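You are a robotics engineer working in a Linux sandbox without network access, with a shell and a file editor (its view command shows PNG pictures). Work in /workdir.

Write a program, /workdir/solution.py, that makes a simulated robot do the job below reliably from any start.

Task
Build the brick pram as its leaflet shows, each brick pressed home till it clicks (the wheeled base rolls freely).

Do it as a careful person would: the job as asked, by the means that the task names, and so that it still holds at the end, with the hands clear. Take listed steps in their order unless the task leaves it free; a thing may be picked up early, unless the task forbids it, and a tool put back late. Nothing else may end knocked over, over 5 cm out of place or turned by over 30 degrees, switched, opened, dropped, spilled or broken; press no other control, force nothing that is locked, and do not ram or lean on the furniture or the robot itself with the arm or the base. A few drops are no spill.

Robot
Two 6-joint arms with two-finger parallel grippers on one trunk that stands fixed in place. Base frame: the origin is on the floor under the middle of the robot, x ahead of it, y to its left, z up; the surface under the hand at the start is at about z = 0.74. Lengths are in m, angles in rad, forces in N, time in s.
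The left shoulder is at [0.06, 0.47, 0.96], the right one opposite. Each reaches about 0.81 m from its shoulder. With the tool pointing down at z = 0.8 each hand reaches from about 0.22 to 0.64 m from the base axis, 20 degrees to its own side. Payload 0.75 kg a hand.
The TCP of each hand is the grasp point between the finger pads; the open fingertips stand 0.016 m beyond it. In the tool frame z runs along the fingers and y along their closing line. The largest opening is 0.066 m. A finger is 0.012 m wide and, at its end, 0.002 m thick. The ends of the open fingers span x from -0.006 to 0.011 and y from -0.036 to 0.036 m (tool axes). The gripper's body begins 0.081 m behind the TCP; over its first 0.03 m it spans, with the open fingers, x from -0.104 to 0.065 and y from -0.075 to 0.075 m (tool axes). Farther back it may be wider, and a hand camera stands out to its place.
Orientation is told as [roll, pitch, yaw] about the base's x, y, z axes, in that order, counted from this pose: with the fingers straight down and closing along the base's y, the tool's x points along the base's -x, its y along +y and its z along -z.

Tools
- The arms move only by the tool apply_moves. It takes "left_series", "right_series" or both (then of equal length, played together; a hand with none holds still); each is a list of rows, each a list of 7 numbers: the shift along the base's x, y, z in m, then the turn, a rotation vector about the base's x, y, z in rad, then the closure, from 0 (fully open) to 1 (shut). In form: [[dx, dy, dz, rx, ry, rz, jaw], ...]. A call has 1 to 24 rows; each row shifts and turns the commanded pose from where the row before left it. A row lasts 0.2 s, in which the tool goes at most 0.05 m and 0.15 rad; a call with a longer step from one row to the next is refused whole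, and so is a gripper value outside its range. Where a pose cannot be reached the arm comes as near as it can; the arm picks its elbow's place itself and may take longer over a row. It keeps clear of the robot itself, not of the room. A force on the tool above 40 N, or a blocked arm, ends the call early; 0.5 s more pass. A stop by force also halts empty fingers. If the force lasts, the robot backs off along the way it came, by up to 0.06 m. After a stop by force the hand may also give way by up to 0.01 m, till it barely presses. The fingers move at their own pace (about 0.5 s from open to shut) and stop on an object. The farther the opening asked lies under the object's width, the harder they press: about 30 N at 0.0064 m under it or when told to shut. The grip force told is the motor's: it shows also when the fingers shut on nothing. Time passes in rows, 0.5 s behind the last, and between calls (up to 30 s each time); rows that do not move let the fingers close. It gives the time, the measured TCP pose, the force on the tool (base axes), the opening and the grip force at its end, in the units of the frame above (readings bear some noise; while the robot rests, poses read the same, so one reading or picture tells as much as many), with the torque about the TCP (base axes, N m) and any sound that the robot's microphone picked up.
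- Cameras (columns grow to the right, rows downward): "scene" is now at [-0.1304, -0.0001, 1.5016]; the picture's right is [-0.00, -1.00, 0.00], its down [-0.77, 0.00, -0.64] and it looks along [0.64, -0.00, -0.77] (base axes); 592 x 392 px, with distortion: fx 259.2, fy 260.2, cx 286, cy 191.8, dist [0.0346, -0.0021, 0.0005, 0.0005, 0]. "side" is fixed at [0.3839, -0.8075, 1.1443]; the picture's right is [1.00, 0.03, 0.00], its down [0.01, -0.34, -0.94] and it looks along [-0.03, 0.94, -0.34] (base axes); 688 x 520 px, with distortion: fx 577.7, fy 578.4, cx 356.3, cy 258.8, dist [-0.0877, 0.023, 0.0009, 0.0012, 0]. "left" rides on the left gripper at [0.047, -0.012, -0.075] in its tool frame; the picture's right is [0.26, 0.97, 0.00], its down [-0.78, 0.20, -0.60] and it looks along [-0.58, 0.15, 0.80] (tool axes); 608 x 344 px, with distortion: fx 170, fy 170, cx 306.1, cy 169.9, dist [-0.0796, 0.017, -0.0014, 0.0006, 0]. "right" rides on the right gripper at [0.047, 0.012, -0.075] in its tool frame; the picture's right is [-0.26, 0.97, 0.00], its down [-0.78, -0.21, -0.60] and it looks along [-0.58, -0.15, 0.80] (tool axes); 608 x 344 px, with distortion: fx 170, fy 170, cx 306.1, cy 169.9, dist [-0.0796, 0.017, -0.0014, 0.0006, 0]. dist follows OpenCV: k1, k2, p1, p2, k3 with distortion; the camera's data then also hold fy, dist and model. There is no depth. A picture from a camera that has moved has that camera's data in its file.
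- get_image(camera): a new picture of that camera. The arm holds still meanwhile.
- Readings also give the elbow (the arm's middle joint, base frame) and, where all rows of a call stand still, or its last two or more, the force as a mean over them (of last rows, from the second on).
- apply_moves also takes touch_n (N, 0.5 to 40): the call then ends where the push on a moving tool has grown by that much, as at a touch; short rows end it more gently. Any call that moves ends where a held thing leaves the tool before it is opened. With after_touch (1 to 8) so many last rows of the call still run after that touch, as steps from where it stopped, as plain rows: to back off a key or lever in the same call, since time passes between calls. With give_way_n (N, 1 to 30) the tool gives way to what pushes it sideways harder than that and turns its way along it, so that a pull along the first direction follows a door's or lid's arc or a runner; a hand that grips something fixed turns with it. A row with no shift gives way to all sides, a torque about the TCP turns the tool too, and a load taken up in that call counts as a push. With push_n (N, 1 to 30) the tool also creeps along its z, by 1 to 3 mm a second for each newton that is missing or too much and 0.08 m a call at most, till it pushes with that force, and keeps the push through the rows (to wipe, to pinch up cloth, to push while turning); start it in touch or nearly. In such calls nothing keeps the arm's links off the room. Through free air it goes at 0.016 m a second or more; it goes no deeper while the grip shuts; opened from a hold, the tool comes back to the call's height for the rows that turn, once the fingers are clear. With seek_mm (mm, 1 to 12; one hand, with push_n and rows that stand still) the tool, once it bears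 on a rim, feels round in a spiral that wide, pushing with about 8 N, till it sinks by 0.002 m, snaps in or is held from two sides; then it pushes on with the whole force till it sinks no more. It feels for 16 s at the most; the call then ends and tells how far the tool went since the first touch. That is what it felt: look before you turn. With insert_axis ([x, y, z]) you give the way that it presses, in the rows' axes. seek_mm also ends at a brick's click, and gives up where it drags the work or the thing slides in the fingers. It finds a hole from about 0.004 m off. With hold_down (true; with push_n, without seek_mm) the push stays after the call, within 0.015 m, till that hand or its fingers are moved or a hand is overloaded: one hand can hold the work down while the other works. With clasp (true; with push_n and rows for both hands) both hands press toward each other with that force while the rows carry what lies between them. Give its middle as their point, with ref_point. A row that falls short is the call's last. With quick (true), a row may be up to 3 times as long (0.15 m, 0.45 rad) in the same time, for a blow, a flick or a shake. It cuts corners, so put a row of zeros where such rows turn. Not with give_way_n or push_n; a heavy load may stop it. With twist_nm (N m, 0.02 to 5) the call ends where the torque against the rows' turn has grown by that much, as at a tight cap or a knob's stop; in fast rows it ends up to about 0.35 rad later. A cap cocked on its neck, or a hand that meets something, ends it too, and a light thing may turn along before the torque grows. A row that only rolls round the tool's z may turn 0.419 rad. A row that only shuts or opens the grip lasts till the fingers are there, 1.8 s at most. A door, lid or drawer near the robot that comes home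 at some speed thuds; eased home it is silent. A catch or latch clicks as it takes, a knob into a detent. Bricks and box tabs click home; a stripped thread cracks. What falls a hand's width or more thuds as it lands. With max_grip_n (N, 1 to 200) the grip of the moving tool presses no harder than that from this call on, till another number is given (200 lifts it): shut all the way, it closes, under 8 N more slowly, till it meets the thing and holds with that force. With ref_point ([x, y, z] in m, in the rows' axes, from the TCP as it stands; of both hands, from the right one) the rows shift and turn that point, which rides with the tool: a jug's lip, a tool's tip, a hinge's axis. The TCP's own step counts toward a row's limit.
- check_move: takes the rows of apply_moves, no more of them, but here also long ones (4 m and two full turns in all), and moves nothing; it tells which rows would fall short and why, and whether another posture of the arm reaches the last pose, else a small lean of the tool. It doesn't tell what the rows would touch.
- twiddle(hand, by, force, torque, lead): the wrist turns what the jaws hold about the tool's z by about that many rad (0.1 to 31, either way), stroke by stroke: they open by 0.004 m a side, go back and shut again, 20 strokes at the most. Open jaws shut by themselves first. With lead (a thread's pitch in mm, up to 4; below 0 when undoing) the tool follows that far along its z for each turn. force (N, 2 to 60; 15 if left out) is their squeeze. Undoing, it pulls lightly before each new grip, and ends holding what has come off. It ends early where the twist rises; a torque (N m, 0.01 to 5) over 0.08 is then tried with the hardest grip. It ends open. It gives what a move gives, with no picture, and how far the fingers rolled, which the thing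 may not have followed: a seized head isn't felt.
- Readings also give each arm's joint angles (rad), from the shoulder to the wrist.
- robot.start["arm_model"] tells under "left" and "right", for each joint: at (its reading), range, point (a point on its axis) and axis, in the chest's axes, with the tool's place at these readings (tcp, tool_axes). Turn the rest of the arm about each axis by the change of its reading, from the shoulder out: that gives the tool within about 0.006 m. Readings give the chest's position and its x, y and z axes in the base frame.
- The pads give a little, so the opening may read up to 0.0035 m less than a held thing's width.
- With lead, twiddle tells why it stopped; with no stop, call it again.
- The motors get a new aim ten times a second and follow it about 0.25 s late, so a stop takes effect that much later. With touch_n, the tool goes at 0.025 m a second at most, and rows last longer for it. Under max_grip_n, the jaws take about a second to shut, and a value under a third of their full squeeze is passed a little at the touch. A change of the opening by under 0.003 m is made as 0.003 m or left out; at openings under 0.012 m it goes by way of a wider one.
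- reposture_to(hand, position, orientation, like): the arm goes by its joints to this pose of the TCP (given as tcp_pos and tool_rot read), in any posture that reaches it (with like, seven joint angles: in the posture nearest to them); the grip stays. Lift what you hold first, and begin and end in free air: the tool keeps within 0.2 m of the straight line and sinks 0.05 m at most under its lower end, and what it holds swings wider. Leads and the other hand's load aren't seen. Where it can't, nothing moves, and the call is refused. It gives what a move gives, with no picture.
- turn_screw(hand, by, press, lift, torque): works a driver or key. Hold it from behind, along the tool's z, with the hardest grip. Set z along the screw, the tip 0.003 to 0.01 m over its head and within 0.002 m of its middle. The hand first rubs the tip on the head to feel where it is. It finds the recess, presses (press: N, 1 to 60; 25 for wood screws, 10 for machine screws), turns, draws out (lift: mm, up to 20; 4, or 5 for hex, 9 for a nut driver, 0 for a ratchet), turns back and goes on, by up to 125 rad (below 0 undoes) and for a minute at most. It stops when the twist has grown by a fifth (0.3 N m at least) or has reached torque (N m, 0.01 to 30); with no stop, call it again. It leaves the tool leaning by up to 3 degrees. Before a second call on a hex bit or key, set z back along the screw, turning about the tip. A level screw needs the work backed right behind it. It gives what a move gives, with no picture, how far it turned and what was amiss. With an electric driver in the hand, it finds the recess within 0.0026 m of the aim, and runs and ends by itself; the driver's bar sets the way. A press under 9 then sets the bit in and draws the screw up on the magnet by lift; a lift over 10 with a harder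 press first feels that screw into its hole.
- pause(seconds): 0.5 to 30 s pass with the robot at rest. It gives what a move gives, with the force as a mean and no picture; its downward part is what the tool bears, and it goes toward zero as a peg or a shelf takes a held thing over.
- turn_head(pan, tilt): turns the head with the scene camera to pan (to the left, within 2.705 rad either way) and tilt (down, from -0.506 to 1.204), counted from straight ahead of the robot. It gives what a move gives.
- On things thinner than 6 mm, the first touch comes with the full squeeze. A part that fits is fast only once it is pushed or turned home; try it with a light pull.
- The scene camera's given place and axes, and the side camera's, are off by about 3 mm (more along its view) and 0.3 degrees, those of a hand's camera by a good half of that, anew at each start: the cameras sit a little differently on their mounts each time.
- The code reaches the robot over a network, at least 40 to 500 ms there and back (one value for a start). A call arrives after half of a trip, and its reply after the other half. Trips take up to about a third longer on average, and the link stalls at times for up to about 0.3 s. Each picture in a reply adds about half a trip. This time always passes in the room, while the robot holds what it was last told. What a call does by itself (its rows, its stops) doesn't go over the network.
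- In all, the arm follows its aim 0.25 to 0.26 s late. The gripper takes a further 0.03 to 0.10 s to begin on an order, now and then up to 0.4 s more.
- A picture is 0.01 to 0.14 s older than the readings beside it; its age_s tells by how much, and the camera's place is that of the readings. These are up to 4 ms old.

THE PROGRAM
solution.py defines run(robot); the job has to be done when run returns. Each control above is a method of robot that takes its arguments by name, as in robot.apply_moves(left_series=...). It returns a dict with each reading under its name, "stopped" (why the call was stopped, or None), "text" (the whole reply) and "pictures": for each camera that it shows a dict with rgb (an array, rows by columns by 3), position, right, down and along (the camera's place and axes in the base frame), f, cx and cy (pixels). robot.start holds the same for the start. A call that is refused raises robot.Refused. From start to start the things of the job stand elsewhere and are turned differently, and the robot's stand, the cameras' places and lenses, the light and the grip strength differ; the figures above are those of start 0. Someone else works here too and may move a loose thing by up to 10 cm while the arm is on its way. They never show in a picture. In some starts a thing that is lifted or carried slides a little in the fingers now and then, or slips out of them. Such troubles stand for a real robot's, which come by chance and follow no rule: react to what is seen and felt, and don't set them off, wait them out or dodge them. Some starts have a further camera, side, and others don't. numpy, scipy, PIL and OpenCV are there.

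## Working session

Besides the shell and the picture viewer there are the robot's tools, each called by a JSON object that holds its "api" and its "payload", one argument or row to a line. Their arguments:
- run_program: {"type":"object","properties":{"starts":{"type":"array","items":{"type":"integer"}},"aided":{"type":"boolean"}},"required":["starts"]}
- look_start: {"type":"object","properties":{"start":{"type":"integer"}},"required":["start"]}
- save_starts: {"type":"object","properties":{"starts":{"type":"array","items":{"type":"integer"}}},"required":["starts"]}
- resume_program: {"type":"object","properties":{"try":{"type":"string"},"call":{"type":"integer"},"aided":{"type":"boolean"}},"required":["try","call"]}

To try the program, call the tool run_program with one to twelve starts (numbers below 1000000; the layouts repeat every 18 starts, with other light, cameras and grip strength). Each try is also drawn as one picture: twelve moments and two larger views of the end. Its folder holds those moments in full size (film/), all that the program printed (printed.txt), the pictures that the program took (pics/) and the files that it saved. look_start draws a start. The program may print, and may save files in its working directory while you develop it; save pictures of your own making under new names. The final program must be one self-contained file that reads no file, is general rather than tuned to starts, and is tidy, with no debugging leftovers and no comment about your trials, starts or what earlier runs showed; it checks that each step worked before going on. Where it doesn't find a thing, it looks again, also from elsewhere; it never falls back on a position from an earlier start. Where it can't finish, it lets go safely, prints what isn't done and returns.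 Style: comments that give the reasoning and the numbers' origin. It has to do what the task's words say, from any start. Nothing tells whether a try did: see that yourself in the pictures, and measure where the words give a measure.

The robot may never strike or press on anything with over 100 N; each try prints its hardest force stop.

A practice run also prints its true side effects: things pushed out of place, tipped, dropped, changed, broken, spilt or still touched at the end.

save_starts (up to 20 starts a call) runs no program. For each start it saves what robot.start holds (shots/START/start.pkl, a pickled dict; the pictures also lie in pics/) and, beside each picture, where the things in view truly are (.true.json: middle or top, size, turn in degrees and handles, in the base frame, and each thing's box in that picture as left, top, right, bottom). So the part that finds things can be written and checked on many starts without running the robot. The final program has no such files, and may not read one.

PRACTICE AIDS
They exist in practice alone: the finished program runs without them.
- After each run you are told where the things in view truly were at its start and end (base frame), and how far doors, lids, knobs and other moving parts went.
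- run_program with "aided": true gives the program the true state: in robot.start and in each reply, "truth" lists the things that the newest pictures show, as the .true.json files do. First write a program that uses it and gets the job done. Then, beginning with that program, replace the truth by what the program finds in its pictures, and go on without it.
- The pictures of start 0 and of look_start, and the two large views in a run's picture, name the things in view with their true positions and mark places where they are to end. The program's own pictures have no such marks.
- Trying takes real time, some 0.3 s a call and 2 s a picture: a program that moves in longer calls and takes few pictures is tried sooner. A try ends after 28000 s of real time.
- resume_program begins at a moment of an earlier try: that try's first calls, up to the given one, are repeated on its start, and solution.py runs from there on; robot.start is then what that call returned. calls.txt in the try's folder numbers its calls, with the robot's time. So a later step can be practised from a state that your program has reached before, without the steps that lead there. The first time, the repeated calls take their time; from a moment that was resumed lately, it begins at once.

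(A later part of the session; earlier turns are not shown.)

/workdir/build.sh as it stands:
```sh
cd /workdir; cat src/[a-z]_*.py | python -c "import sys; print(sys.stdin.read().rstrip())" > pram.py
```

View /workdir/runs/037_start16/film.png

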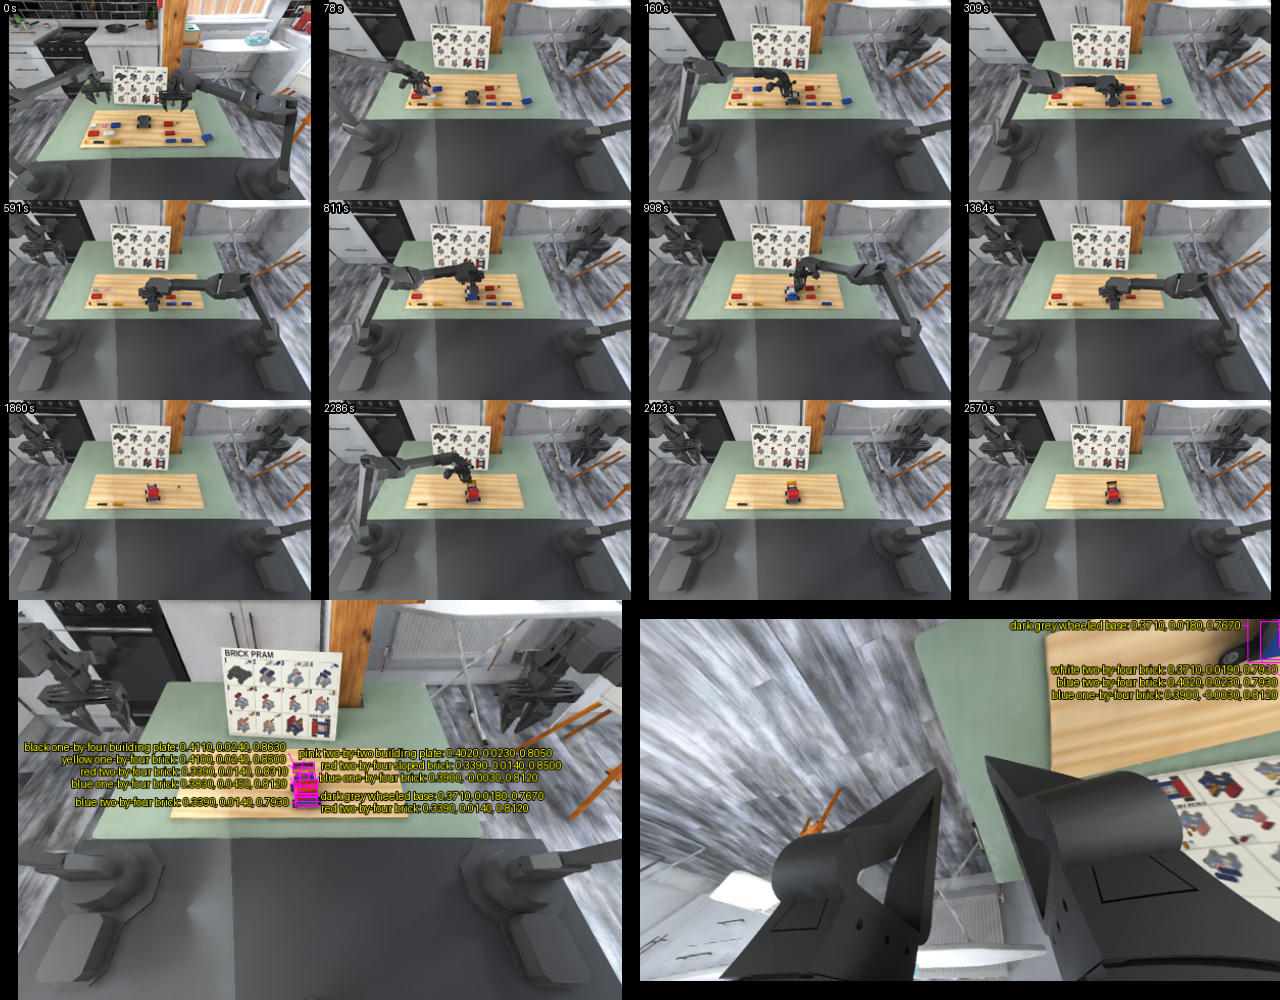

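```bash
cd /workdir && sh build.sh && wc -l pram.py src/*.py && cat tmp/wrap_normal.py && cat tmp/dev.py
```

```text
  2202 pram.py
    92 src/a_head.py
   286 src/b_shapes.py
   276 src/c_vision.py
   184 src/d_survey.py
   252 src/e_arm.py
   117 src/f_hand.py
   300 src/g_plan.py
   581 src/h_skills.py
   114 src/i_main.py
  4404 total
import sys; sys.path.insert(0,'/workdir/tmp')
import dev
def run(robot): dev.run(robot,stop_after=99,max_setbacks=6,resume='auto')
"""dev wrapper: logging around pram.py"""
import sys,pickle,time,traceback,builtins
sys.path.insert(0,'/workdir'); sys.path.insert(0,'/workdir/tmp')
import numpy as np, pram
from pram import *
np.set_printoptions(precision=2,suppress=True,linewidth=220)
LOG=[]; TR=None; CNT=dict(move=0,pic=0,calls=0); STATE={}
def tr(*a): builtins.print(*a,file=TR,flush=True)
def f6(d): return ' '.join('%6.2f'%x for x in np.r_[d[:3]*1e3,d[3:]/DEG])
class Rob:
    def __init__(s,r): s.r=r; s.start=r.start; s.Refused=r.Refused
    def __getattr__(s,n):
        f=getattr(s.r,n)
        def g(**k):
            r=f(**k); CNT['calls']+=1
            if n=='get_image':
                if r.get('heard') or r['text']!='taken': tr('     !!PIC',CNT['calls'],r['text'][:100])
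                CNT['pic']+=1; STATE['pic']=r['pictures'][k['camera']]; STATE['truth']=r.get('truth'); STATE['cam']=k['camera']
            else:
                CNT['move']+=1
                ex=[l for l in r['text'].split('\n') if l.strip() and not l.startswith(('left_','right_','chest','head','clock','stops so far','left joints','right joints'))]
                if ex: tr('     !!',CNT['calls'],n,ex)
            STATE['clock']=r.get('clock',STATE.get('clock'))
            return r
        return g
def wrap(cls,name,pre=None,post=None):
    f=getattr(cls,name)
    def g(*a,**k):
        if pre: pre(*a,**k)
        r=f(*a,**k)
        if post: post(r,*a,**k)
        return r
    setattr(cls,name,g)
def keyof(shape):
    for k,v in SHAPES.items():
        if v is shape: return k.name
    return 'pram' if shape.patches else 'fingers'
_loc=pram.locate
def locate(view,shape,guess,sigma,*a,**k):
    T=_loc(view,shape,guess,sigma,*a,**k)
    STATE['sup_'+('pram' if keyof(shape)=='pram' else 'brick')]=sup=support(view,shape,T).mean() if shape.patches else 0
    LOG.append(('loc',dict(sup=sup,call=CNT['calls'],cam=STATE['cam'],key=keyof(shape),built=[(x.kind.name,x.pose) for x in STATE['B'].table.built],guess=guess,sigma=sigma,T=T,vpose=view.pose,screens=[(keyof(a),b,c) for a,b,c in view.screens],width=STATE.get('w'),tool=STATE.get('tool'))))
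    return T
pram.locate=locate
def prelook(h): STATE['w']=h.width; STATE['tool']=h.tool
def postlook(v,h): LOG.append(('look',dict(call=CNT['calls'],side=h.side,angles=h.angles,aim=h.aim,read=h.read_pose,lean=h.lean,bias=h.bias,mount=h.mount,width=h.width,truth=STATE['truth'])))
wrap(Hand,'look',prelook,postlook)
wrap(Hand,'register',post=lambda r,h,seen,exp,level=True,axes=0:LOG.append(('reg',dict(call=CNT['calls'],side=h.side,angles=h.angles,aim=h.aim,read=h.read_pose,lean=h.lean,bias=h.bias,level=level,T=r,phase=STATE.get('phase')))))
wrap(Hand,'_calibrate',post=lambda r,h,v:tr('   mount',h.side,f6(h.mount_errors[-1])))
def ptrim(h,miss,resp,tol): STATE['q']=h.angles
_step=Arm.step
def step(h,c):
    q=h.angles; _step(h,c); LOG.append(('step',dict(call=CNT['calls'],side=h.side,want=c,got=h.angles-q,learnt=h.learnt.copy(),J=h.jacobian))); tr('       step',' '.join('%5.1f/%5.1f'%(a*1e3,b*1e3) if a else '     .     ' for a,b in zip(c,h.angles-q)))
Arm.step=step
wrap(Hand,'sink',pre=lambda h,g,c,d,sw=0:tr('       sink %.1f swing %.1f'%(d*1e3,sw*1e3)))
wrap(Arm,'push',post=lambda r,h,s,f,*a,**k:tr('       push',f,'read %.1f'%h.force,'drift %.1f %.1f %.1f'%tuple((h.read_pose[:3,3]-s[:3,3])*1e3)))
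wrap(Arm,'urge',post=lambda r,h,j,a:tr('       urge',j,'%.1f'%(a*1e3)))
def psight(r,p,height,again=True):
    if again: tr('    %d pick'%CNT['calls'],f6(offset(p.goal(),p.hand.tool@p.tips)),' lean %.1f %.1f'%tuple(rotvec(p.hand.lean)[:2]/DEG),'sup %.2f'%STATE['sup_pram' if keyof(p.shape)=='pram' else 'sup_brick'])
wrap(Approach,'sight',post=psight)
wrap(Approach,'come_near',post=lambda r,p:tr('    %d near'%CNT['calls'],'entry %.1f'%(p.grip.entry*1e3),'level',p.level,' lean',rotvec(p.hand.lean)/DEG,'bias',p.hand.bias*1e3))
def truthline():
    T=STATE['truth'] or []; b=[t for t in T if 'base' in t['name']]
    return ' T '+' '.join('%d/%d'%(round(t['foot_top_z'][0]*1e3),t['tilt']) for t in T if 'base' in t['name'] or ('yellow' in t['name'] or 'black' in t['name']) and t['centre'][2]>0.81) if any('yellow' in t['name'] and t['centre'][2]>0.81 for t in T) else ''
def plook(r,f,*a,**k): LOG.append(('gap',dict(call=CNT['calls'],slot=(f.slot.kind.name,f.slot.pose),square=f.square,gap=f.gap(),clicks=f.hand.clicks,load=f.hand.load(),side=f.hand.side))); tr('    %d gap '%CNT['calls'],f6(f.gap()),'load %4.1f'%f.hand.load(),' held',f6(offset(inverse(f.grip.tool),f.hand.held)),' tip %.1f %.1f'%tuple(rotvec(f.pram_pose[:3,:3])[:2]/DEG),truthline(),'sup %.2f %.2f'%(STATE['sup_brick'],STATE['sup_pram']))
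wrap(Fitting,'look',post=plook); wrap(Fitting,'come_near',post=plook)
for _n in ('line_up','slide','lift','press'): wrap(Fitting,_n,post=lambda r,f,*a,_n=_n,**k:tr('   ',_n,'->',r))
wrap(Fitting,'touch',post=lambda r,f:r or tr('    touch -> False'))
wrap(Review,'find_brick',post=lambda r,f:tr('   %d find_brick'%CNT['calls'],None if r is None else f6(offset(np.eye(4),r))))
wrap(Fitting,'run',pre=lambda f:STATE.update(phase='fit')); wrap(Pickup,'run',pre=lambda f:STATE.update(phase='pick'))
def pplan(B,plan):
    T=plan.goal@plan.grip.tool
    tr('== call %d real %.0fs: %s %s -> %s tilt %d camside %s stretch %d'%(CNT['calls'],time.time()-STATE['t0'],plan.hand.side,getattr(plan.item,'kind',BASE).name,plan.slot and plan.slot.pose[:3,3]*1e3,round(plan.grip.tilt/DEG),T[:2,0].round(1),plan.hand.stretch(T)*1e3))
wrap(Builder,'carry_out',pre=pplan)
def psurvey(r,B):
    t=B.table; pickle.dump((LOG,),open('log.pkl','wb'))
    pickle.dump(dict(v=2,built=[[(i,j) for i,l in enumerate(LEAFLET) for j,x in enumerate(l) if x is b][0] for b in t.built],pram_pose=t.pram_pose,doubt=[(i,j) for i,l in enumerate(LEAFLET) for j,x in enumerate(l) if x is t.doubtful],hands=[{k:getattr(h,k) for k in('lean','bias','aim','mount','mount_errors','learnt','closure','board_colour')} for h in B.hands]),open('state_%d.pkl'%CNT['calls'],'wb'))
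    if STATE['truth']:
        import tsurvey; tr('  survey',CNT['calls'],tsurvey.check(t,STATE['truth']))
    else: tr('  survey',CNT['calls'],len(t.items),'/',len(t.missing()),t.pram_pose[:2,3]*1e3)
wrap(Builder,'survey',post=psurvey)
def run(robot,stop_after=99,max_setbacks=None,resume=None,tilts=None,doubt=None):
    global TR
    TR=open('trace.txt','w'); STATE['t0']=time.time(); STATE['truth']=None
    if max_setbacks: pram.MOST_PLANS=max_setbacks
    def pr(*a):
        tr('>>',*a)
        if not str(a[0]).startswith('Fitted'): builtins.print(CNT['calls'],*a)
    pram.print=pr
    B=STATE['B']=Builder(Rob(robot))
    if tilts:
        rnd=np.random.default_rng(int(abs(robot.start['left_tcp_pos'][0])*1e4))
        def retilt(p):
            t=list(pram.TILTS); x=rnd.choice(tilts)*DEG; t.sort(key=lambda a:abs(a-x)); pram.TILTS[:]=t
        wrap(Planner,'next_plan',pre=retilt)
    if resume=='auto':
        import glob; resume=None; c=robot.start.get('clock',0); best=0.8
        for f in glob.glob('/workdir/runs/*/state_*.pkl') if c>1 else []:
            n=int(f.split('_')[-1][:-4]); R=f.rsplit('/',1)[0]
            try: l=[l for l in open(R+'/calls.txt') if l.split()[0]==str(n)][0]
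            except Exception: continue
            if abs(float(l.split()[1])-c)<best: best=abs(float(l.split()[1])-c); resume=f
        builtins.print('resume',resume and resume[13:])
    if resume:
        S=pickle.load(open(resume,'rb')); CNT['calls']=int(resume.split('_')[-1][:-4])
        old=lambda i,j:(i,j) if S.get('v') else {(0,0):(1,0),(1,0):(2,0),(1,1):(0,0)}.get((i,j),(i+1,j))
        S['built']=[old(*x) for x in S['built']]; S['doubt']=[old(*x) for x in S.get('doubt',[])]
        for i,j in S['built']: B.table.fill(LEAFLET[i][j])
        B.table.pram_pose=S['pram_pose']
        for i,j in doubt or S.get('doubt',[]): B.table.doubtful=LEAFLET[i][j]
        for h,d in zip(B.hands,S['hands']): h.__dict__.update(d)
    class Done(Exception): pass
    def chk(b):
        if len(b.table.built)>=stop_after: raise Done
    wrap(Builder,'survey',pre=chk)
    try: B.run()
    except Done: pass
    except Exception: tr(traceback.format_exc()); builtins.print(traceback.format_exc()[-250:])
    finally:
        pickle.dump((LOG,),open('log.pkl','wb')); builtins.print('built',len(B.table.built),CNT,'%.0fs'%(time.time()-STATE['t0']))

def hover(robot):
    """hover over every item and keep what inspect would get"""
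    global TR
    TR=open('trace.txt','w'); STATE['t0']=time.time(); STATE['truth']=None
    B=STATE['B']=Builder(Rob(robot)); B.robot.turn_head(pan=0.0,tilt=0.98); B.survey(); out=[]; truth0=STATE['truth']; scene=STATE['pic']
    t=B.table; rnd=np.random.default_rng(int(abs(robot.start['left_tcp_pos'][0])*1e4))
    for item in list(t.items):
        slots=[s for s in t.missing() if s.kind==item.kind]
        keep=t.pram_pose; plan=None
        P=[Plan(B.planner._cost(h,item.kind,g._replace(tool=same@g.tool),item.pose,item.pose),h,item,g._replace(tool=same@g.tool),item.pose,slots[0]) for h in B.hands for g in slot_grips(slots[0]) for same in symmetries(item.kind)]
        P=[p._replace(cost=p.cost+rnd.random()*0.12) for p in P if p.cost is not None]
        plan=B.planner._first_sound(P)
        if plan is None: builtins.print('no plan',item.kind.name); continue
        pk=Pickup(t,plan); h=plan.hand
        near=pk.goal(pk.grip.entry+0.03)@inverse(pk.tips)
        try:
            if not h.parked: h.rise(0.04)
            h.travel(moved(near,Z*0.03),near); v=h.look()
        except Setback as e: builtins.print(e); continue
        out.append(dict(pic=STATE['pic'],vpose=v.pose,tool=h.tool,width=h.width,board_colour=h.board_colour,kind=item.kind.name,pose=item.pose,board=t.board,level=pk.level,truth=STATE['truth'],truth0=truth0,tilt=plan.grip.tilt,side=h.side))
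    pickle.dump((scene,out),open('hover.pkl','wb'))
```

```bash
cd /workdir && cat src/a_head.py src/b_shapes.py src/i_main.py
```

```text
"""Builds the brick pram of the leaflet, brick by brick, in the leaflet's order.

For each brick the scene camera surveys the table, an arm and a grip are chosen that suit both
the brick and its place, and the hand camera guides the pick and the setting down.  The arms are
too soft to be trusted to a millimetre, so all fine work goes by the pose of the held brick
against the pram, both measured in one picture.  Then the brick is pressed till it clicks.

Units are m, rad and N.  Poses are 4 x 4 matrices, small changes of pose are 6-vectors (shift,
rotation vector).
"""
import itertools
from collections import namedtuple

import cv2
import numpy as np
from scipy.ndimage import gaussian_filter1d
from scipy.optimize import linear_sum_assignment
from scipy.spatial import ConvexHull, KDTree
from scipy.spatial.transform import Rotation

MM = 0.001
DEG = np.pi / 180
X, Y, Z = np.eye(3)


class Setback(Exception):
    """A step did not work out; the robot tidies up, looks again and plans anew."""


class Misfit(Setback):
    """A setback that may be due to the brick beneath."""


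# ---------------------------------------------------------------------------------------------
# Poses
# ---------------------------------------------------------------------------------------------

def turn(vector):
    return cv2.Rodrigues(np.asarray(vector, float))[0]


def rotvec(R):
    return Rotation.from_matrix(R).as_rotvec()


def pose(R=np.eye(3), p=(0, 0, 0)):
    T = np.eye(4)
    T[:3, :3], T[:3, 3] = R, p
    return T


def inverse(T):
    return pose(T[:3, :3].T, -T[:3, :3].T @ T[:3, 3])


def apply(T, points):
    return points @ T[:3, :3].T + T[:3, 3]


def nudged(T, change):
    """T after a change that is given in its own axes."""
    return T @ pose(turn(change[3:]), change[:3])


def offset(A, B):
    """The change that takes A to B, in A's axes."""
    D = inverse(A) @ B
    return np.r_[D[:3, 3], rotvec(D[:3, :3])]


def moved(T, shift=(0, 0, 0), yaw=0.0):
    """T shifted along the base's axes and turned about the vertical through its origin."""
    return pose(turn(Z * yaw) @ T[:3, :3], T[:3, 3] + shift)


def levelled(T, up=Z):
    """T tilted so that its direction up is vertical."""
    return pose(turn(np.cross(T[:3, :3] @ up, Z)) @ T[:3, :3], T[:3, 3])


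def spread(shift, angle):
    return np.array([shift] * 3 + [angle] * 3)


def unit(v):
    return v / np.linalg.norm(v)


def ramp(value, low, high):
    return np.clip((value - low) / (high - low), 0, 1)


# ---------------------------------------------------------------------------------------------
# The bricks and the leaflet.  All sizes were measured on the set, in close pictures.
# A brick's frame lies in the middle of its underside, x across it and y along it.  The pram's
# frame lies in the middle of the base's deck, x from the hood to the handle.
# ---------------------------------------------------------------------------------------------

PITCH, BRICK, PLATE = 16 * MM, 19.2 * MM, 6.4 * MM
SEAM = 0.26 * MM                        # a brick's side stands this far inside the stud grid
STUD_RADIUS, STUD_BORE, STUD_HEIGHT = 4.69 * MM, 2.56 * MM, 4.13 * MM
ROUND_RADIUS, SLOPE_LIP = 7.62 * MM, 6.2 * MM
DECK_HEIGHT, DECK_THICKNESS = 32 * MM, 9.96 * MM
WHEEL_AT = np.array([32.9, 33.9, -17.9]) * MM       # middle of a wheel's inner face
WHEEL_RADIUS, WHEEL_WIDTH = 13.7 * MM, 12.2 * MM

Kind = namedtuple("Kind", "name colour across along height form")
BASE = Kind("wheeled base", "dark", 6, 4, DECK_THICKNESS, "base")
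WHITE_2X4 = Kind("white 2x4", "white", 2, 4, BRICK, "box")
BLUE_2X4 = Kind("blue 2x4", "blue", 2, 4, BRICK, "box")
PINK_PLATE = Kind("pink 2x2 plate", "pink", 2, 2, PLATE, "box")
WHITE_2X2 = Kind("white 2x2", "white", 2, 2, BRICK, "box")
BLUE_1X4 = Kind("blue 1x4", "blue", 1, 4, BRICK, "box")
RED_2X4 = Kind("red 2x4", "red", 2, 4, BRICK, "box")
RED_SLOPE = Kind("red slope", "red", 2, 4, BRICK, "slope")
YELLOW_ROUND = Kind("yellow round", "yellow", 1, 1, BRICK, "round")
YELLOW_1X4 = Kind("yellow 1x4", "yellow", 1, 4, BRICK, "box")
BLACK_PLATE = Kind("black 1x4 plate", "dark", 1, 4, PLATE, "box")


class Slot:
    """A brick's place on the pram.

    row, column: of its middle, in studs from the hood's right corner; layer: bricks under it.
    closing: the pram's axis along which the fingers close, so that they miss the neighbours.
    berth: the side (x, y) to keep to on the way down, away from those neighbours.
    abuts: the neighbour toward the handle is tall enough to guide the brick.
    studs: how many enter it, if not all that could.
    """

    def __init__(self, step, kind, row, column, layer, yaw, closing, berth=(0, 0), abuts=False,
                 studs=None):
        self.step, self.kind, self.closing, self.berth = step, kind, closing, np.array(berth)
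        self.abuts, self.studs = abuts, studs or kind.across * kind.along
        self.pose = pose(turn(Z * yaw * DEG),
                         ((row - 2.5) * PITCH, (column - 1.5) * PITCH, layer * BRICK))
        self.extent = np.abs(self.pose[:2, :2]) @ (kind.across, kind.along)     # in studs
        # A brick that is one stud wide between the fingers shows little of how it leans there.
        self.slim = self.extent @ (1 - closing[:2]) < 1.5
        # The handle stands beyond the rear axle, where a push of 11 N tips the pram.  That is
        # enough for one stud, but for more the hood has to be held down.
        self.overhangs = self.pose[0, 3] > WHEEL_AT[0]
        self.tips_pram = self.overhangs and self.studs > 1

    def __str__(self):
        return f"{self.kind.name} of step {self.step}"


# The leaflet; its step 1 is the bare base.  The slots of one line may be filled in either order.
# A step is built from the handle's end, so no brick goes down between two others, and a hand
# that leans toward the robot leans away from the neighbour.  Where there is room the fingers
# close along x: then the pram cannot tip about the pads.
LEAFLET = [
    [Slot(2, BLUE_2X4, 4.5, 1.5, 0, 0, X)],
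    [Slot(2, WHITE_2X4, 2.5, 1.5, 0, 0, Y, (-1, 0), abuts=True)],
    [Slot(2, BLUE_2X4, 0.5, 1.5, 0, 0, Y, (-1, 0), abuts=True)],
    [Slot(3, PINK_PLATE, 4.5, 1.5, 1, 0, X)],
    [Slot(3, WHITE_2X2, 2.5, 1.5, 1, 0, Y, (-1, 0))],
    [Slot(4, BLUE_1X4, 3.5, 0, 1, 90, X, (0, -1)), Slot(4, BLUE_1X4, 3.5, 3, 1, 90, X, (0, 1))],
    [Slot(5, RED_2X4, 0.5, 1.5, 1, 0, Y, (-1, 0), abuts=True)],
    [Slot(6, RED_2X4, 0.5, 1.5, 2, 0, X)],
    [Slot(7, RED_SLOPE, 0.5, 1.5, 3, 180, Y)],
    [Slot(8, YELLOW_ROUND, 5, 0, 2, 0, X), Slot(8, YELLOW_ROUND, 5, 3, 2, 0, X)],
    [Slot(9, YELLOW_1X4, 5, 1.5, 3, 0, X, studs=2)],
    [Slot(10, BLACK_PLATE, 5, 1.5, 4, 0, X)],
]
HOOD_STUD = np.array([-1.5 * PITCH, 0, 4 * BRICK + STUD_HEIGHT])    # amid the slope's stud tops

LINE, STUD_RIM, STUD_HOLE, CURVE = range(4)         # sorts of edge


def half_size(kind):
    if kind.form == "round":
        return np.array([ROUND_RADIUS, ROUND_RADIUS, kind.height / 2])
    return np.array([kind.across * PITCH / 2 - SEAM, kind.along * PITCH / 2 - SEAM,
                     kind.height / 2])


class Shape:
    """Bricks as prisms and cylinders: their edges, what they hide and the room they take."""

    def __init__(self, parts=()):
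        self.lines = []         # (end, end)
        self.prisms = []        # the planes of each, pointing outward
        self.cylinders = []     # (foot, axis, radius, length, is a stud)
        self.patches = []       # (colour, corners) of each convex piece
        studs = [stud for kind, T in parts for stud in self._add(kind, T)]
        if studs:
            feet, axes = np.array(studs).transpose(1, 0, 2)
            bare = self.distance(feet + axes * STUD_HEIGHT / 2) > 0
            self.cylinders += [(foot, axis, STUD_RADIUS, STUD_HEIGHT, True)
                               for foot, axis in zip(feet[bare], axes[bare])]

    def _add(self, kind, T):
        """Adds a part's body and gives its studs."""
        a, b, _ = half_size(kind)
        h = kind.height
        if kind.form == "base":
            for side in itertools.product((-1, 1), (-1, 1), (1,)):
                self._add_cylinder(kind.colour, apply(T, WHEEL_AT * side), T[:3, 1] * side[1],
                                   WHEEL_RADIUS, WHEEL_WIDTH)
            T = T @ pose(p=-Z * h)
        if kind.form == "round":
            self._add_cylinder(kind.colour, T[:3, 3], T[:3, 2], a, h)
        else:
            top = [(a, SLOPE_LIP), (0, h)] if kind.form == "slope" else [(a, h)]
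            profile = [(-a, 0), (a, 0), *top, (-a, h)]
            near, far = (apply(T, np.array([(x, y, z) for x, z in profile])) for y in (-b, b))
            for i in range(len(profile)):
                self.lines += [(near[i - 1], near[i]), (far[i - 1], far[i]), (near[i], far[i])]
            corners = np.vstack([near, far])
            self.prisms.append(np.unique(ConvexHull(corners).equations.round(7), axis=0))
            self.patches.append((kind.colour, corners))
        rows = np.arange(1 if kind.form == "slope" else kind.across) - (kind.across - 1) / 2
        columns = np.arange(kind.along) - (kind.along - 1) / 2
        return [(apply(T, np.array([i * PITCH, j * PITCH, h])), T[:3, 2])
                for i in rows for j in columns]

    def _add_cylinder(self, colour, foot, axis, radius, length):
        self.cylinders.append((foot, axis, radius, length, False))
        u = unit(np.cross(axis, X + 2 * Y + 3 * Z))
        angles = np.arange(12)[:, None] * 30 * DEG
        rim = foot + radius * (np.cos(angles) * u + np.sin(angles) * np.cross(axis, u))
        self.patches.append((colour, np.vstack([rim, rim + axis * length])))

    def _cylinder_arrays(self):
        return [np.array([c[i] for c in self.cylinders]) for i in range(4)]

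    def corners(self):
        return np.vstack([corners for _, corners in self.patches])

    def distance(self, points):
        """How far each point is outside the shape at least; below 0 inside."""
        gaps = [(points @ planes[:, :3].T + planes[:, 3]).max(1) for planes in self.prisms]
        if self.cylinders:
            foot, axis, radius, length = self._cylinder_arrays()
            arm = points[:, None] - foot
            along = (arm * axis).sum(2)
            across = np.sqrt(np.maximum((arm * arm).sum(2) - along ** 2, 0))
            gaps.append(np.maximum(across - radius, np.maximum(-along, along - length)).min(1))
        return np.min(gaps, axis=0)

    def hides(self, eye, points, margin=0.0):
        """Which points the shape covers, grown by margin.  It counts as a hair smaller, to spare
        its own edges."""
        hair, start = 0.05 * MM - margin, 0.3 * MM
        ray = eye - points
        ray /= np.linalg.norm(ray, axis=1)[:, None]
        hidden = np.zeros(len(points), bool)
        for planes in self.prisms:
            slope = ray @ planes[:, :3].T + 1e-9
            t = -(points @ planes[:, :3].T + planes[:, 3] + hair) / slope
            enter = np.maximum(np.where(slope < 0, t, -1).max(1), start)
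            hidden |= np.where(slope > 0, t, 1).min(1) > enter
        if self.cylinders:
            foot, axis, radius, length = self._cylinder_arrays()
            arm = points[:, None] - foot
            along, slope = (arm * axis).sum(2), ray @ axis.T + 1e-9
            a = 1 - slope ** 2 + 1e-8
            b = np.einsum("nkj,nj->nk", arm, ray) - along * slope
            c = (arm * arm).sum(2) - along ** 2 - (radius - hair - 0.05 * MM) ** 2
            root = np.sqrt(np.maximum(b * b - a * c, 0))
            ends = np.sort([(hair - along) / slope, (length - hair - along) / slope], axis=0)
            enter = np.maximum(np.maximum((-b - root) / a, ends[0]), start)
            hidden |= (np.minimum((-b + root) / a, ends[1]) > enter).any(1)
        return hidden

    def edges(self, eye, spacing):
        """Points on the edges seen from eye: place, tangent, number of their stretch, sort."""
        pieces = []

        def add(points, tangents, sort, per_stretch):
            n = len(points)
            first = pieces[-1][2][-1] + 1 if pieces else 0
            stretch = first + np.arange(n) * max(1, round(n / per_stretch)) // n
            pieces.append((points, np.broadcast_to(tangents, (n, 3)), stretch, np.full(n, sort)))

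        def add_line(a, b, sort):
            n = max(1, int(np.linalg.norm(b - a) / spacing) - 1)
            add(a + (b - a) * np.arange(1, n + 1)[:, None] / (n + 1), unit(b - a), sort, 6)

        def add_ring(middle, u, v, radius, sort, per_stretch):
            n = max(10, int(2 * np.pi * radius / spacing))
            angles = (np.arange(n)[:, None] + 0.5) * 2 * np.pi / n
            cos, sin = np.cos(angles), np.sin(angles)
            add(middle + radius * (cos * u + sin * v), cos * v - sin * u, sort, per_stretch)

        for a, b in self.lines:
            add_line(a, b, LINE)
        for foot, axis, radius, length, is_stud in self.cylinders:
            sideways = eye - foot - axis * (axis @ (eye - foot))
            u, ratio = unit(sideways), radius / np.linalg.norm(sideways)
            v, top = np.cross(axis, u), foot + axis * length
            if is_stud:
                add_ring(top, u, v, radius, STUD_RIM, 99)
                add_ring(top, u, v, STUD_BORE, STUD_HOLE, 99)
                continue
            add_ring(foot, u, v, radius, CURVE, 4)
            add_ring(top, u, v, radius, CURVE, 4)
            for side in (-1, 1) if ratio < 1 else ():
                flank = radius * (u * ratio + side * v * np.sqrt(1 - ratio ** 2))
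                add_line(foot + flank, top + flank, CURVE)
        points, tangents, stretches, sorts = map(np.concatenate, zip(*pieces))
        seen = ~self.hides(eye, points)
        return points[seen], tangents[seen], stretches[seen], sorts[seen]


SHAPES = {slot.kind: Shape([(slot.kind, np.eye(4))]) for line in LEAFLET for slot in line}


def pram_shape(slots, *others):
    return Shape([(BASE, np.eye(4)), *((slot.kind, slot.pose) for slot in slots), *others])


def symmetries(kind):
    """The turns about its z after which a brick looks the same (a round one: some of them)."""
    count = {"slope": 1, "round": 12}.get(kind.form, 4 if kind.across == kind.along else 2)
    return [pose(turn(Z * 2 * np.pi * i / count)) for i in range(count)]


def rests(kind):
    """The ways a brick can lie, the upright one first, with its middle over the origin."""
    turns = [0 * X, -90 * Y, 180 * X]
    if kind.form != "round" and kind.along > kind.across:
        turns += [90 * X, -90 * X] if kind.form == "slope" else [90 * X]
    poses = []
    for vector in turns:
        R = turn(vector * DEG)
        on_studs = STUD_HEIGHT if R[2, 2] < -0.5 else 0
        height = np.abs(R[2]) @ half_size(kind) + on_studs
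        poses.append(pose(R, Z * height - R[:, 2] * kind.height / 2))
    return poses


# ---------------------------------------------------------------------------------------------
# The gripper, in the tool's frame.  The task gives the body's size; the fingers were measured
# in the hand cameras' pictures at several openings.
# ---------------------------------------------------------------------------------------------

FULL_OPENING = 66 * MM
TIP = np.array([3.5, 0, 15.7]) * MM     # midway between the fingertips
TIP_HALF_WIDTH, TIP_THICKNESS = 4.8 * MM, 2.2 * MM
TOOL_DOWN = np.diag([-1.0, 1.0, -1.0])  # the tool's axes at roll = pitch = yaw = 0


def finger_section(opening, side, height):
    """The corners of a finger, which is a wedge, at a height over its tip: the camera's side
    inside and outside, then the far side inside and outside."""
    inner, outer = opening / 2 + 0.1 * height, opening / 2 + TIP_THICKNESS + 0.42 * height
    near, far = TIP[0] + TIP_HALF_WIDTH + 0.2 * height, TIP[0] - TIP_HALF_WIDTH - 0.36 * height
    return np.array([(x, side * y, TIP[2] - height) for x in (near, far) for y in (inner, outer)])


def finger_knuckle(opening, side):
    """The corners of the bulge at the finger's root, next to the camera."""
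    return np.array([(x * MM, side * (opening / 2 + y * MM), z * MM) for y in (3.5, 27)
                     for x, z in ((19, -40), (28, -44), (33, -52), (33, -64), (-28, -58))])


def finger_outline(opening):
    """The three edges of each fingertip that stand out against the table."""
    shape = Shape()
    for side in (-1, 1):
        tip, up = finger_section(opening, side, 0), finger_section(opening, side, 27 * MM)
        shape.lines += [(tip[0], tip[2]), (tip[1], up[1]), (tip[2], up[2])]
    return shape


def gripper_points(opening):
    points = []
    for side, height in itertools.product((-1, 1), (0, 3, 6, 10, 15, 21, 28, 36, 46, 58, 72)):
        corners = finger_section(opening, side, height * MM)
        points += [corners[:2] + t * (corners[2:] - corners[:2]) for t in (0, 0.25, 0.5, 0.75, 1)]
    for xs, z in (((-45, -20, 0, 20, 45, 65), -81), ((-104, -85, -65), -109)):
        points.append(np.array([(x, y, z) for x in xs for y in range(-75, 76, 25)]) * MM)
    return np.vstack(points)


# ---------------------------------------------------------------------------------------------
# The whole job
# ---------------------------------------------------------------------------------------------

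MOST_PLANS = 20         # without getting on by a brick


class Builder:
    def __init__(self, robot):
        self.robot = robot
        self.hands = [Hand(robot, "left"), Hand(robot, "right")]
        self.table = Table()
        self.planner = Planner(self.table, self.hands)

    def park(self):
        for hand in self.hands:
            if not hand.parked:
                hand.park()

    def survey(self):
        self.park()
        self.table.survey(View(self.robot.get_image(camera="scene")["pictures"]["scene"]))

    def search(self):
        """Looks for the next brick from over the board, and gives a plan for it.  If it is not
        there, its own slot on the pram is looked at next."""
        table = self.table
        table.phantoms = []
        for hand in self.hands:
            for ahead in (0.08, 0.23):
                place = (min(table.board[:, 0].min() + ahead, 0.52),
                         hand.kinematics.points[SHOULDER, 1] / 2, CLEAR_Z + 0.03)
                hand.travel(pose(TOOL_DOWN, place))
                table.search(hand.look())
            hand.park()
            plan = self.planner.next_plan()
            if plan:
                return plan
        table.doubtful, table.rider = table.missing()[0], None
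        raise Setback("the brick is not in view or out of reach")

    def carry_out(self, plan):
        if plan.slot and plan.item is self.table.pram:
            return Review(self.table, plan).run()
        pickup = Pickup(self.table, plan)
        pickup.run()
        if plan.slot:
            return Fitting(self.table, plan).run()
        put_down(plan.hand, plan.grip, plan.goal)
        if pickup.is_pram:
            self.table.pram_pose = plan.goal
        else:
            pickup.item.inspected, self.table.doubtful = False, None

    def put_back(self, plan):
        """Takes a held brick up over the pram and back to the board."""
        hand, table, item = plan.hand, self.table, plan.item
        hand.ease()
        hand.rise(max(apply(table.pram_pose, table.pram.corners())[:, 2].max() + 0.04
                      - hand.tool[2, 3], 0.025))
        goal = item.pose
        if item.riding:
            spot = next(self.planner.free_spots(item, goal), goal[:3, 3])
            goal = self.planner.set_on(item, levelled(goal)[:3, :3], spot)
        put_down(hand, plan.grip, goal)
        table.doubtful = None

    def tidy_up(self, plan):
        """After a setback: sets down what is held and takes the hand away."""
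        hand = plan.hand
        try:
            if hand.held is not None and hand.width > plan.grip.width - 4 * MM:
                if not hand.docked and plan.item is not self.table.pram:
                    return self.put_back(plan)
                lower(hand, plan.grip)
        except Setback as setback:
            print(f"It could not be put back: {setback}.")
        let_go(hand, max(hand.width, plan.grip.opening))

    def work(self):
        """Makes one plan and carries it out."""
        self.survey()
        plan = self.planner.next_plan() or self.search()
        try:
            self.carry_out(plan)
        except Setback as setback:
            kind = BASE if plan.item is self.table.pram else plan.item.kind
            self.planner.failures.append((plan.hand, kind, plan.grip))
            self.tidy_up(plan)
            if isinstance(setback, Misfit) and not self.table.doubtful:
                self.table.doubt_last()
            raise

    def run(self):
        self.robot.turn_head(pan=0.0, tilt=0.98)    # the middle of the table, from the head
        most, plans = 0, 0
        while self.table.missing() and plans < MOST_PLANS:
            slot = self.table.missing()[0]
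            try:
                self.work()
            except Setback as setback:
                print(f"Setback at the {slot}: {setback}.")
            plans = 0 if len(self.table.built) > most else plans + 1
            most = max(most, len(self.table.built))
        try:
            self.park()
        except Setback as setback:
            print(f"The hands could not be parked: {setback}.")
        missing = self.table.missing()
        print("Not fitted: " + ", ".join(map(str, missing)) if missing else "The pram is built.")


def run(robot):
    Builder(robot).run()
```

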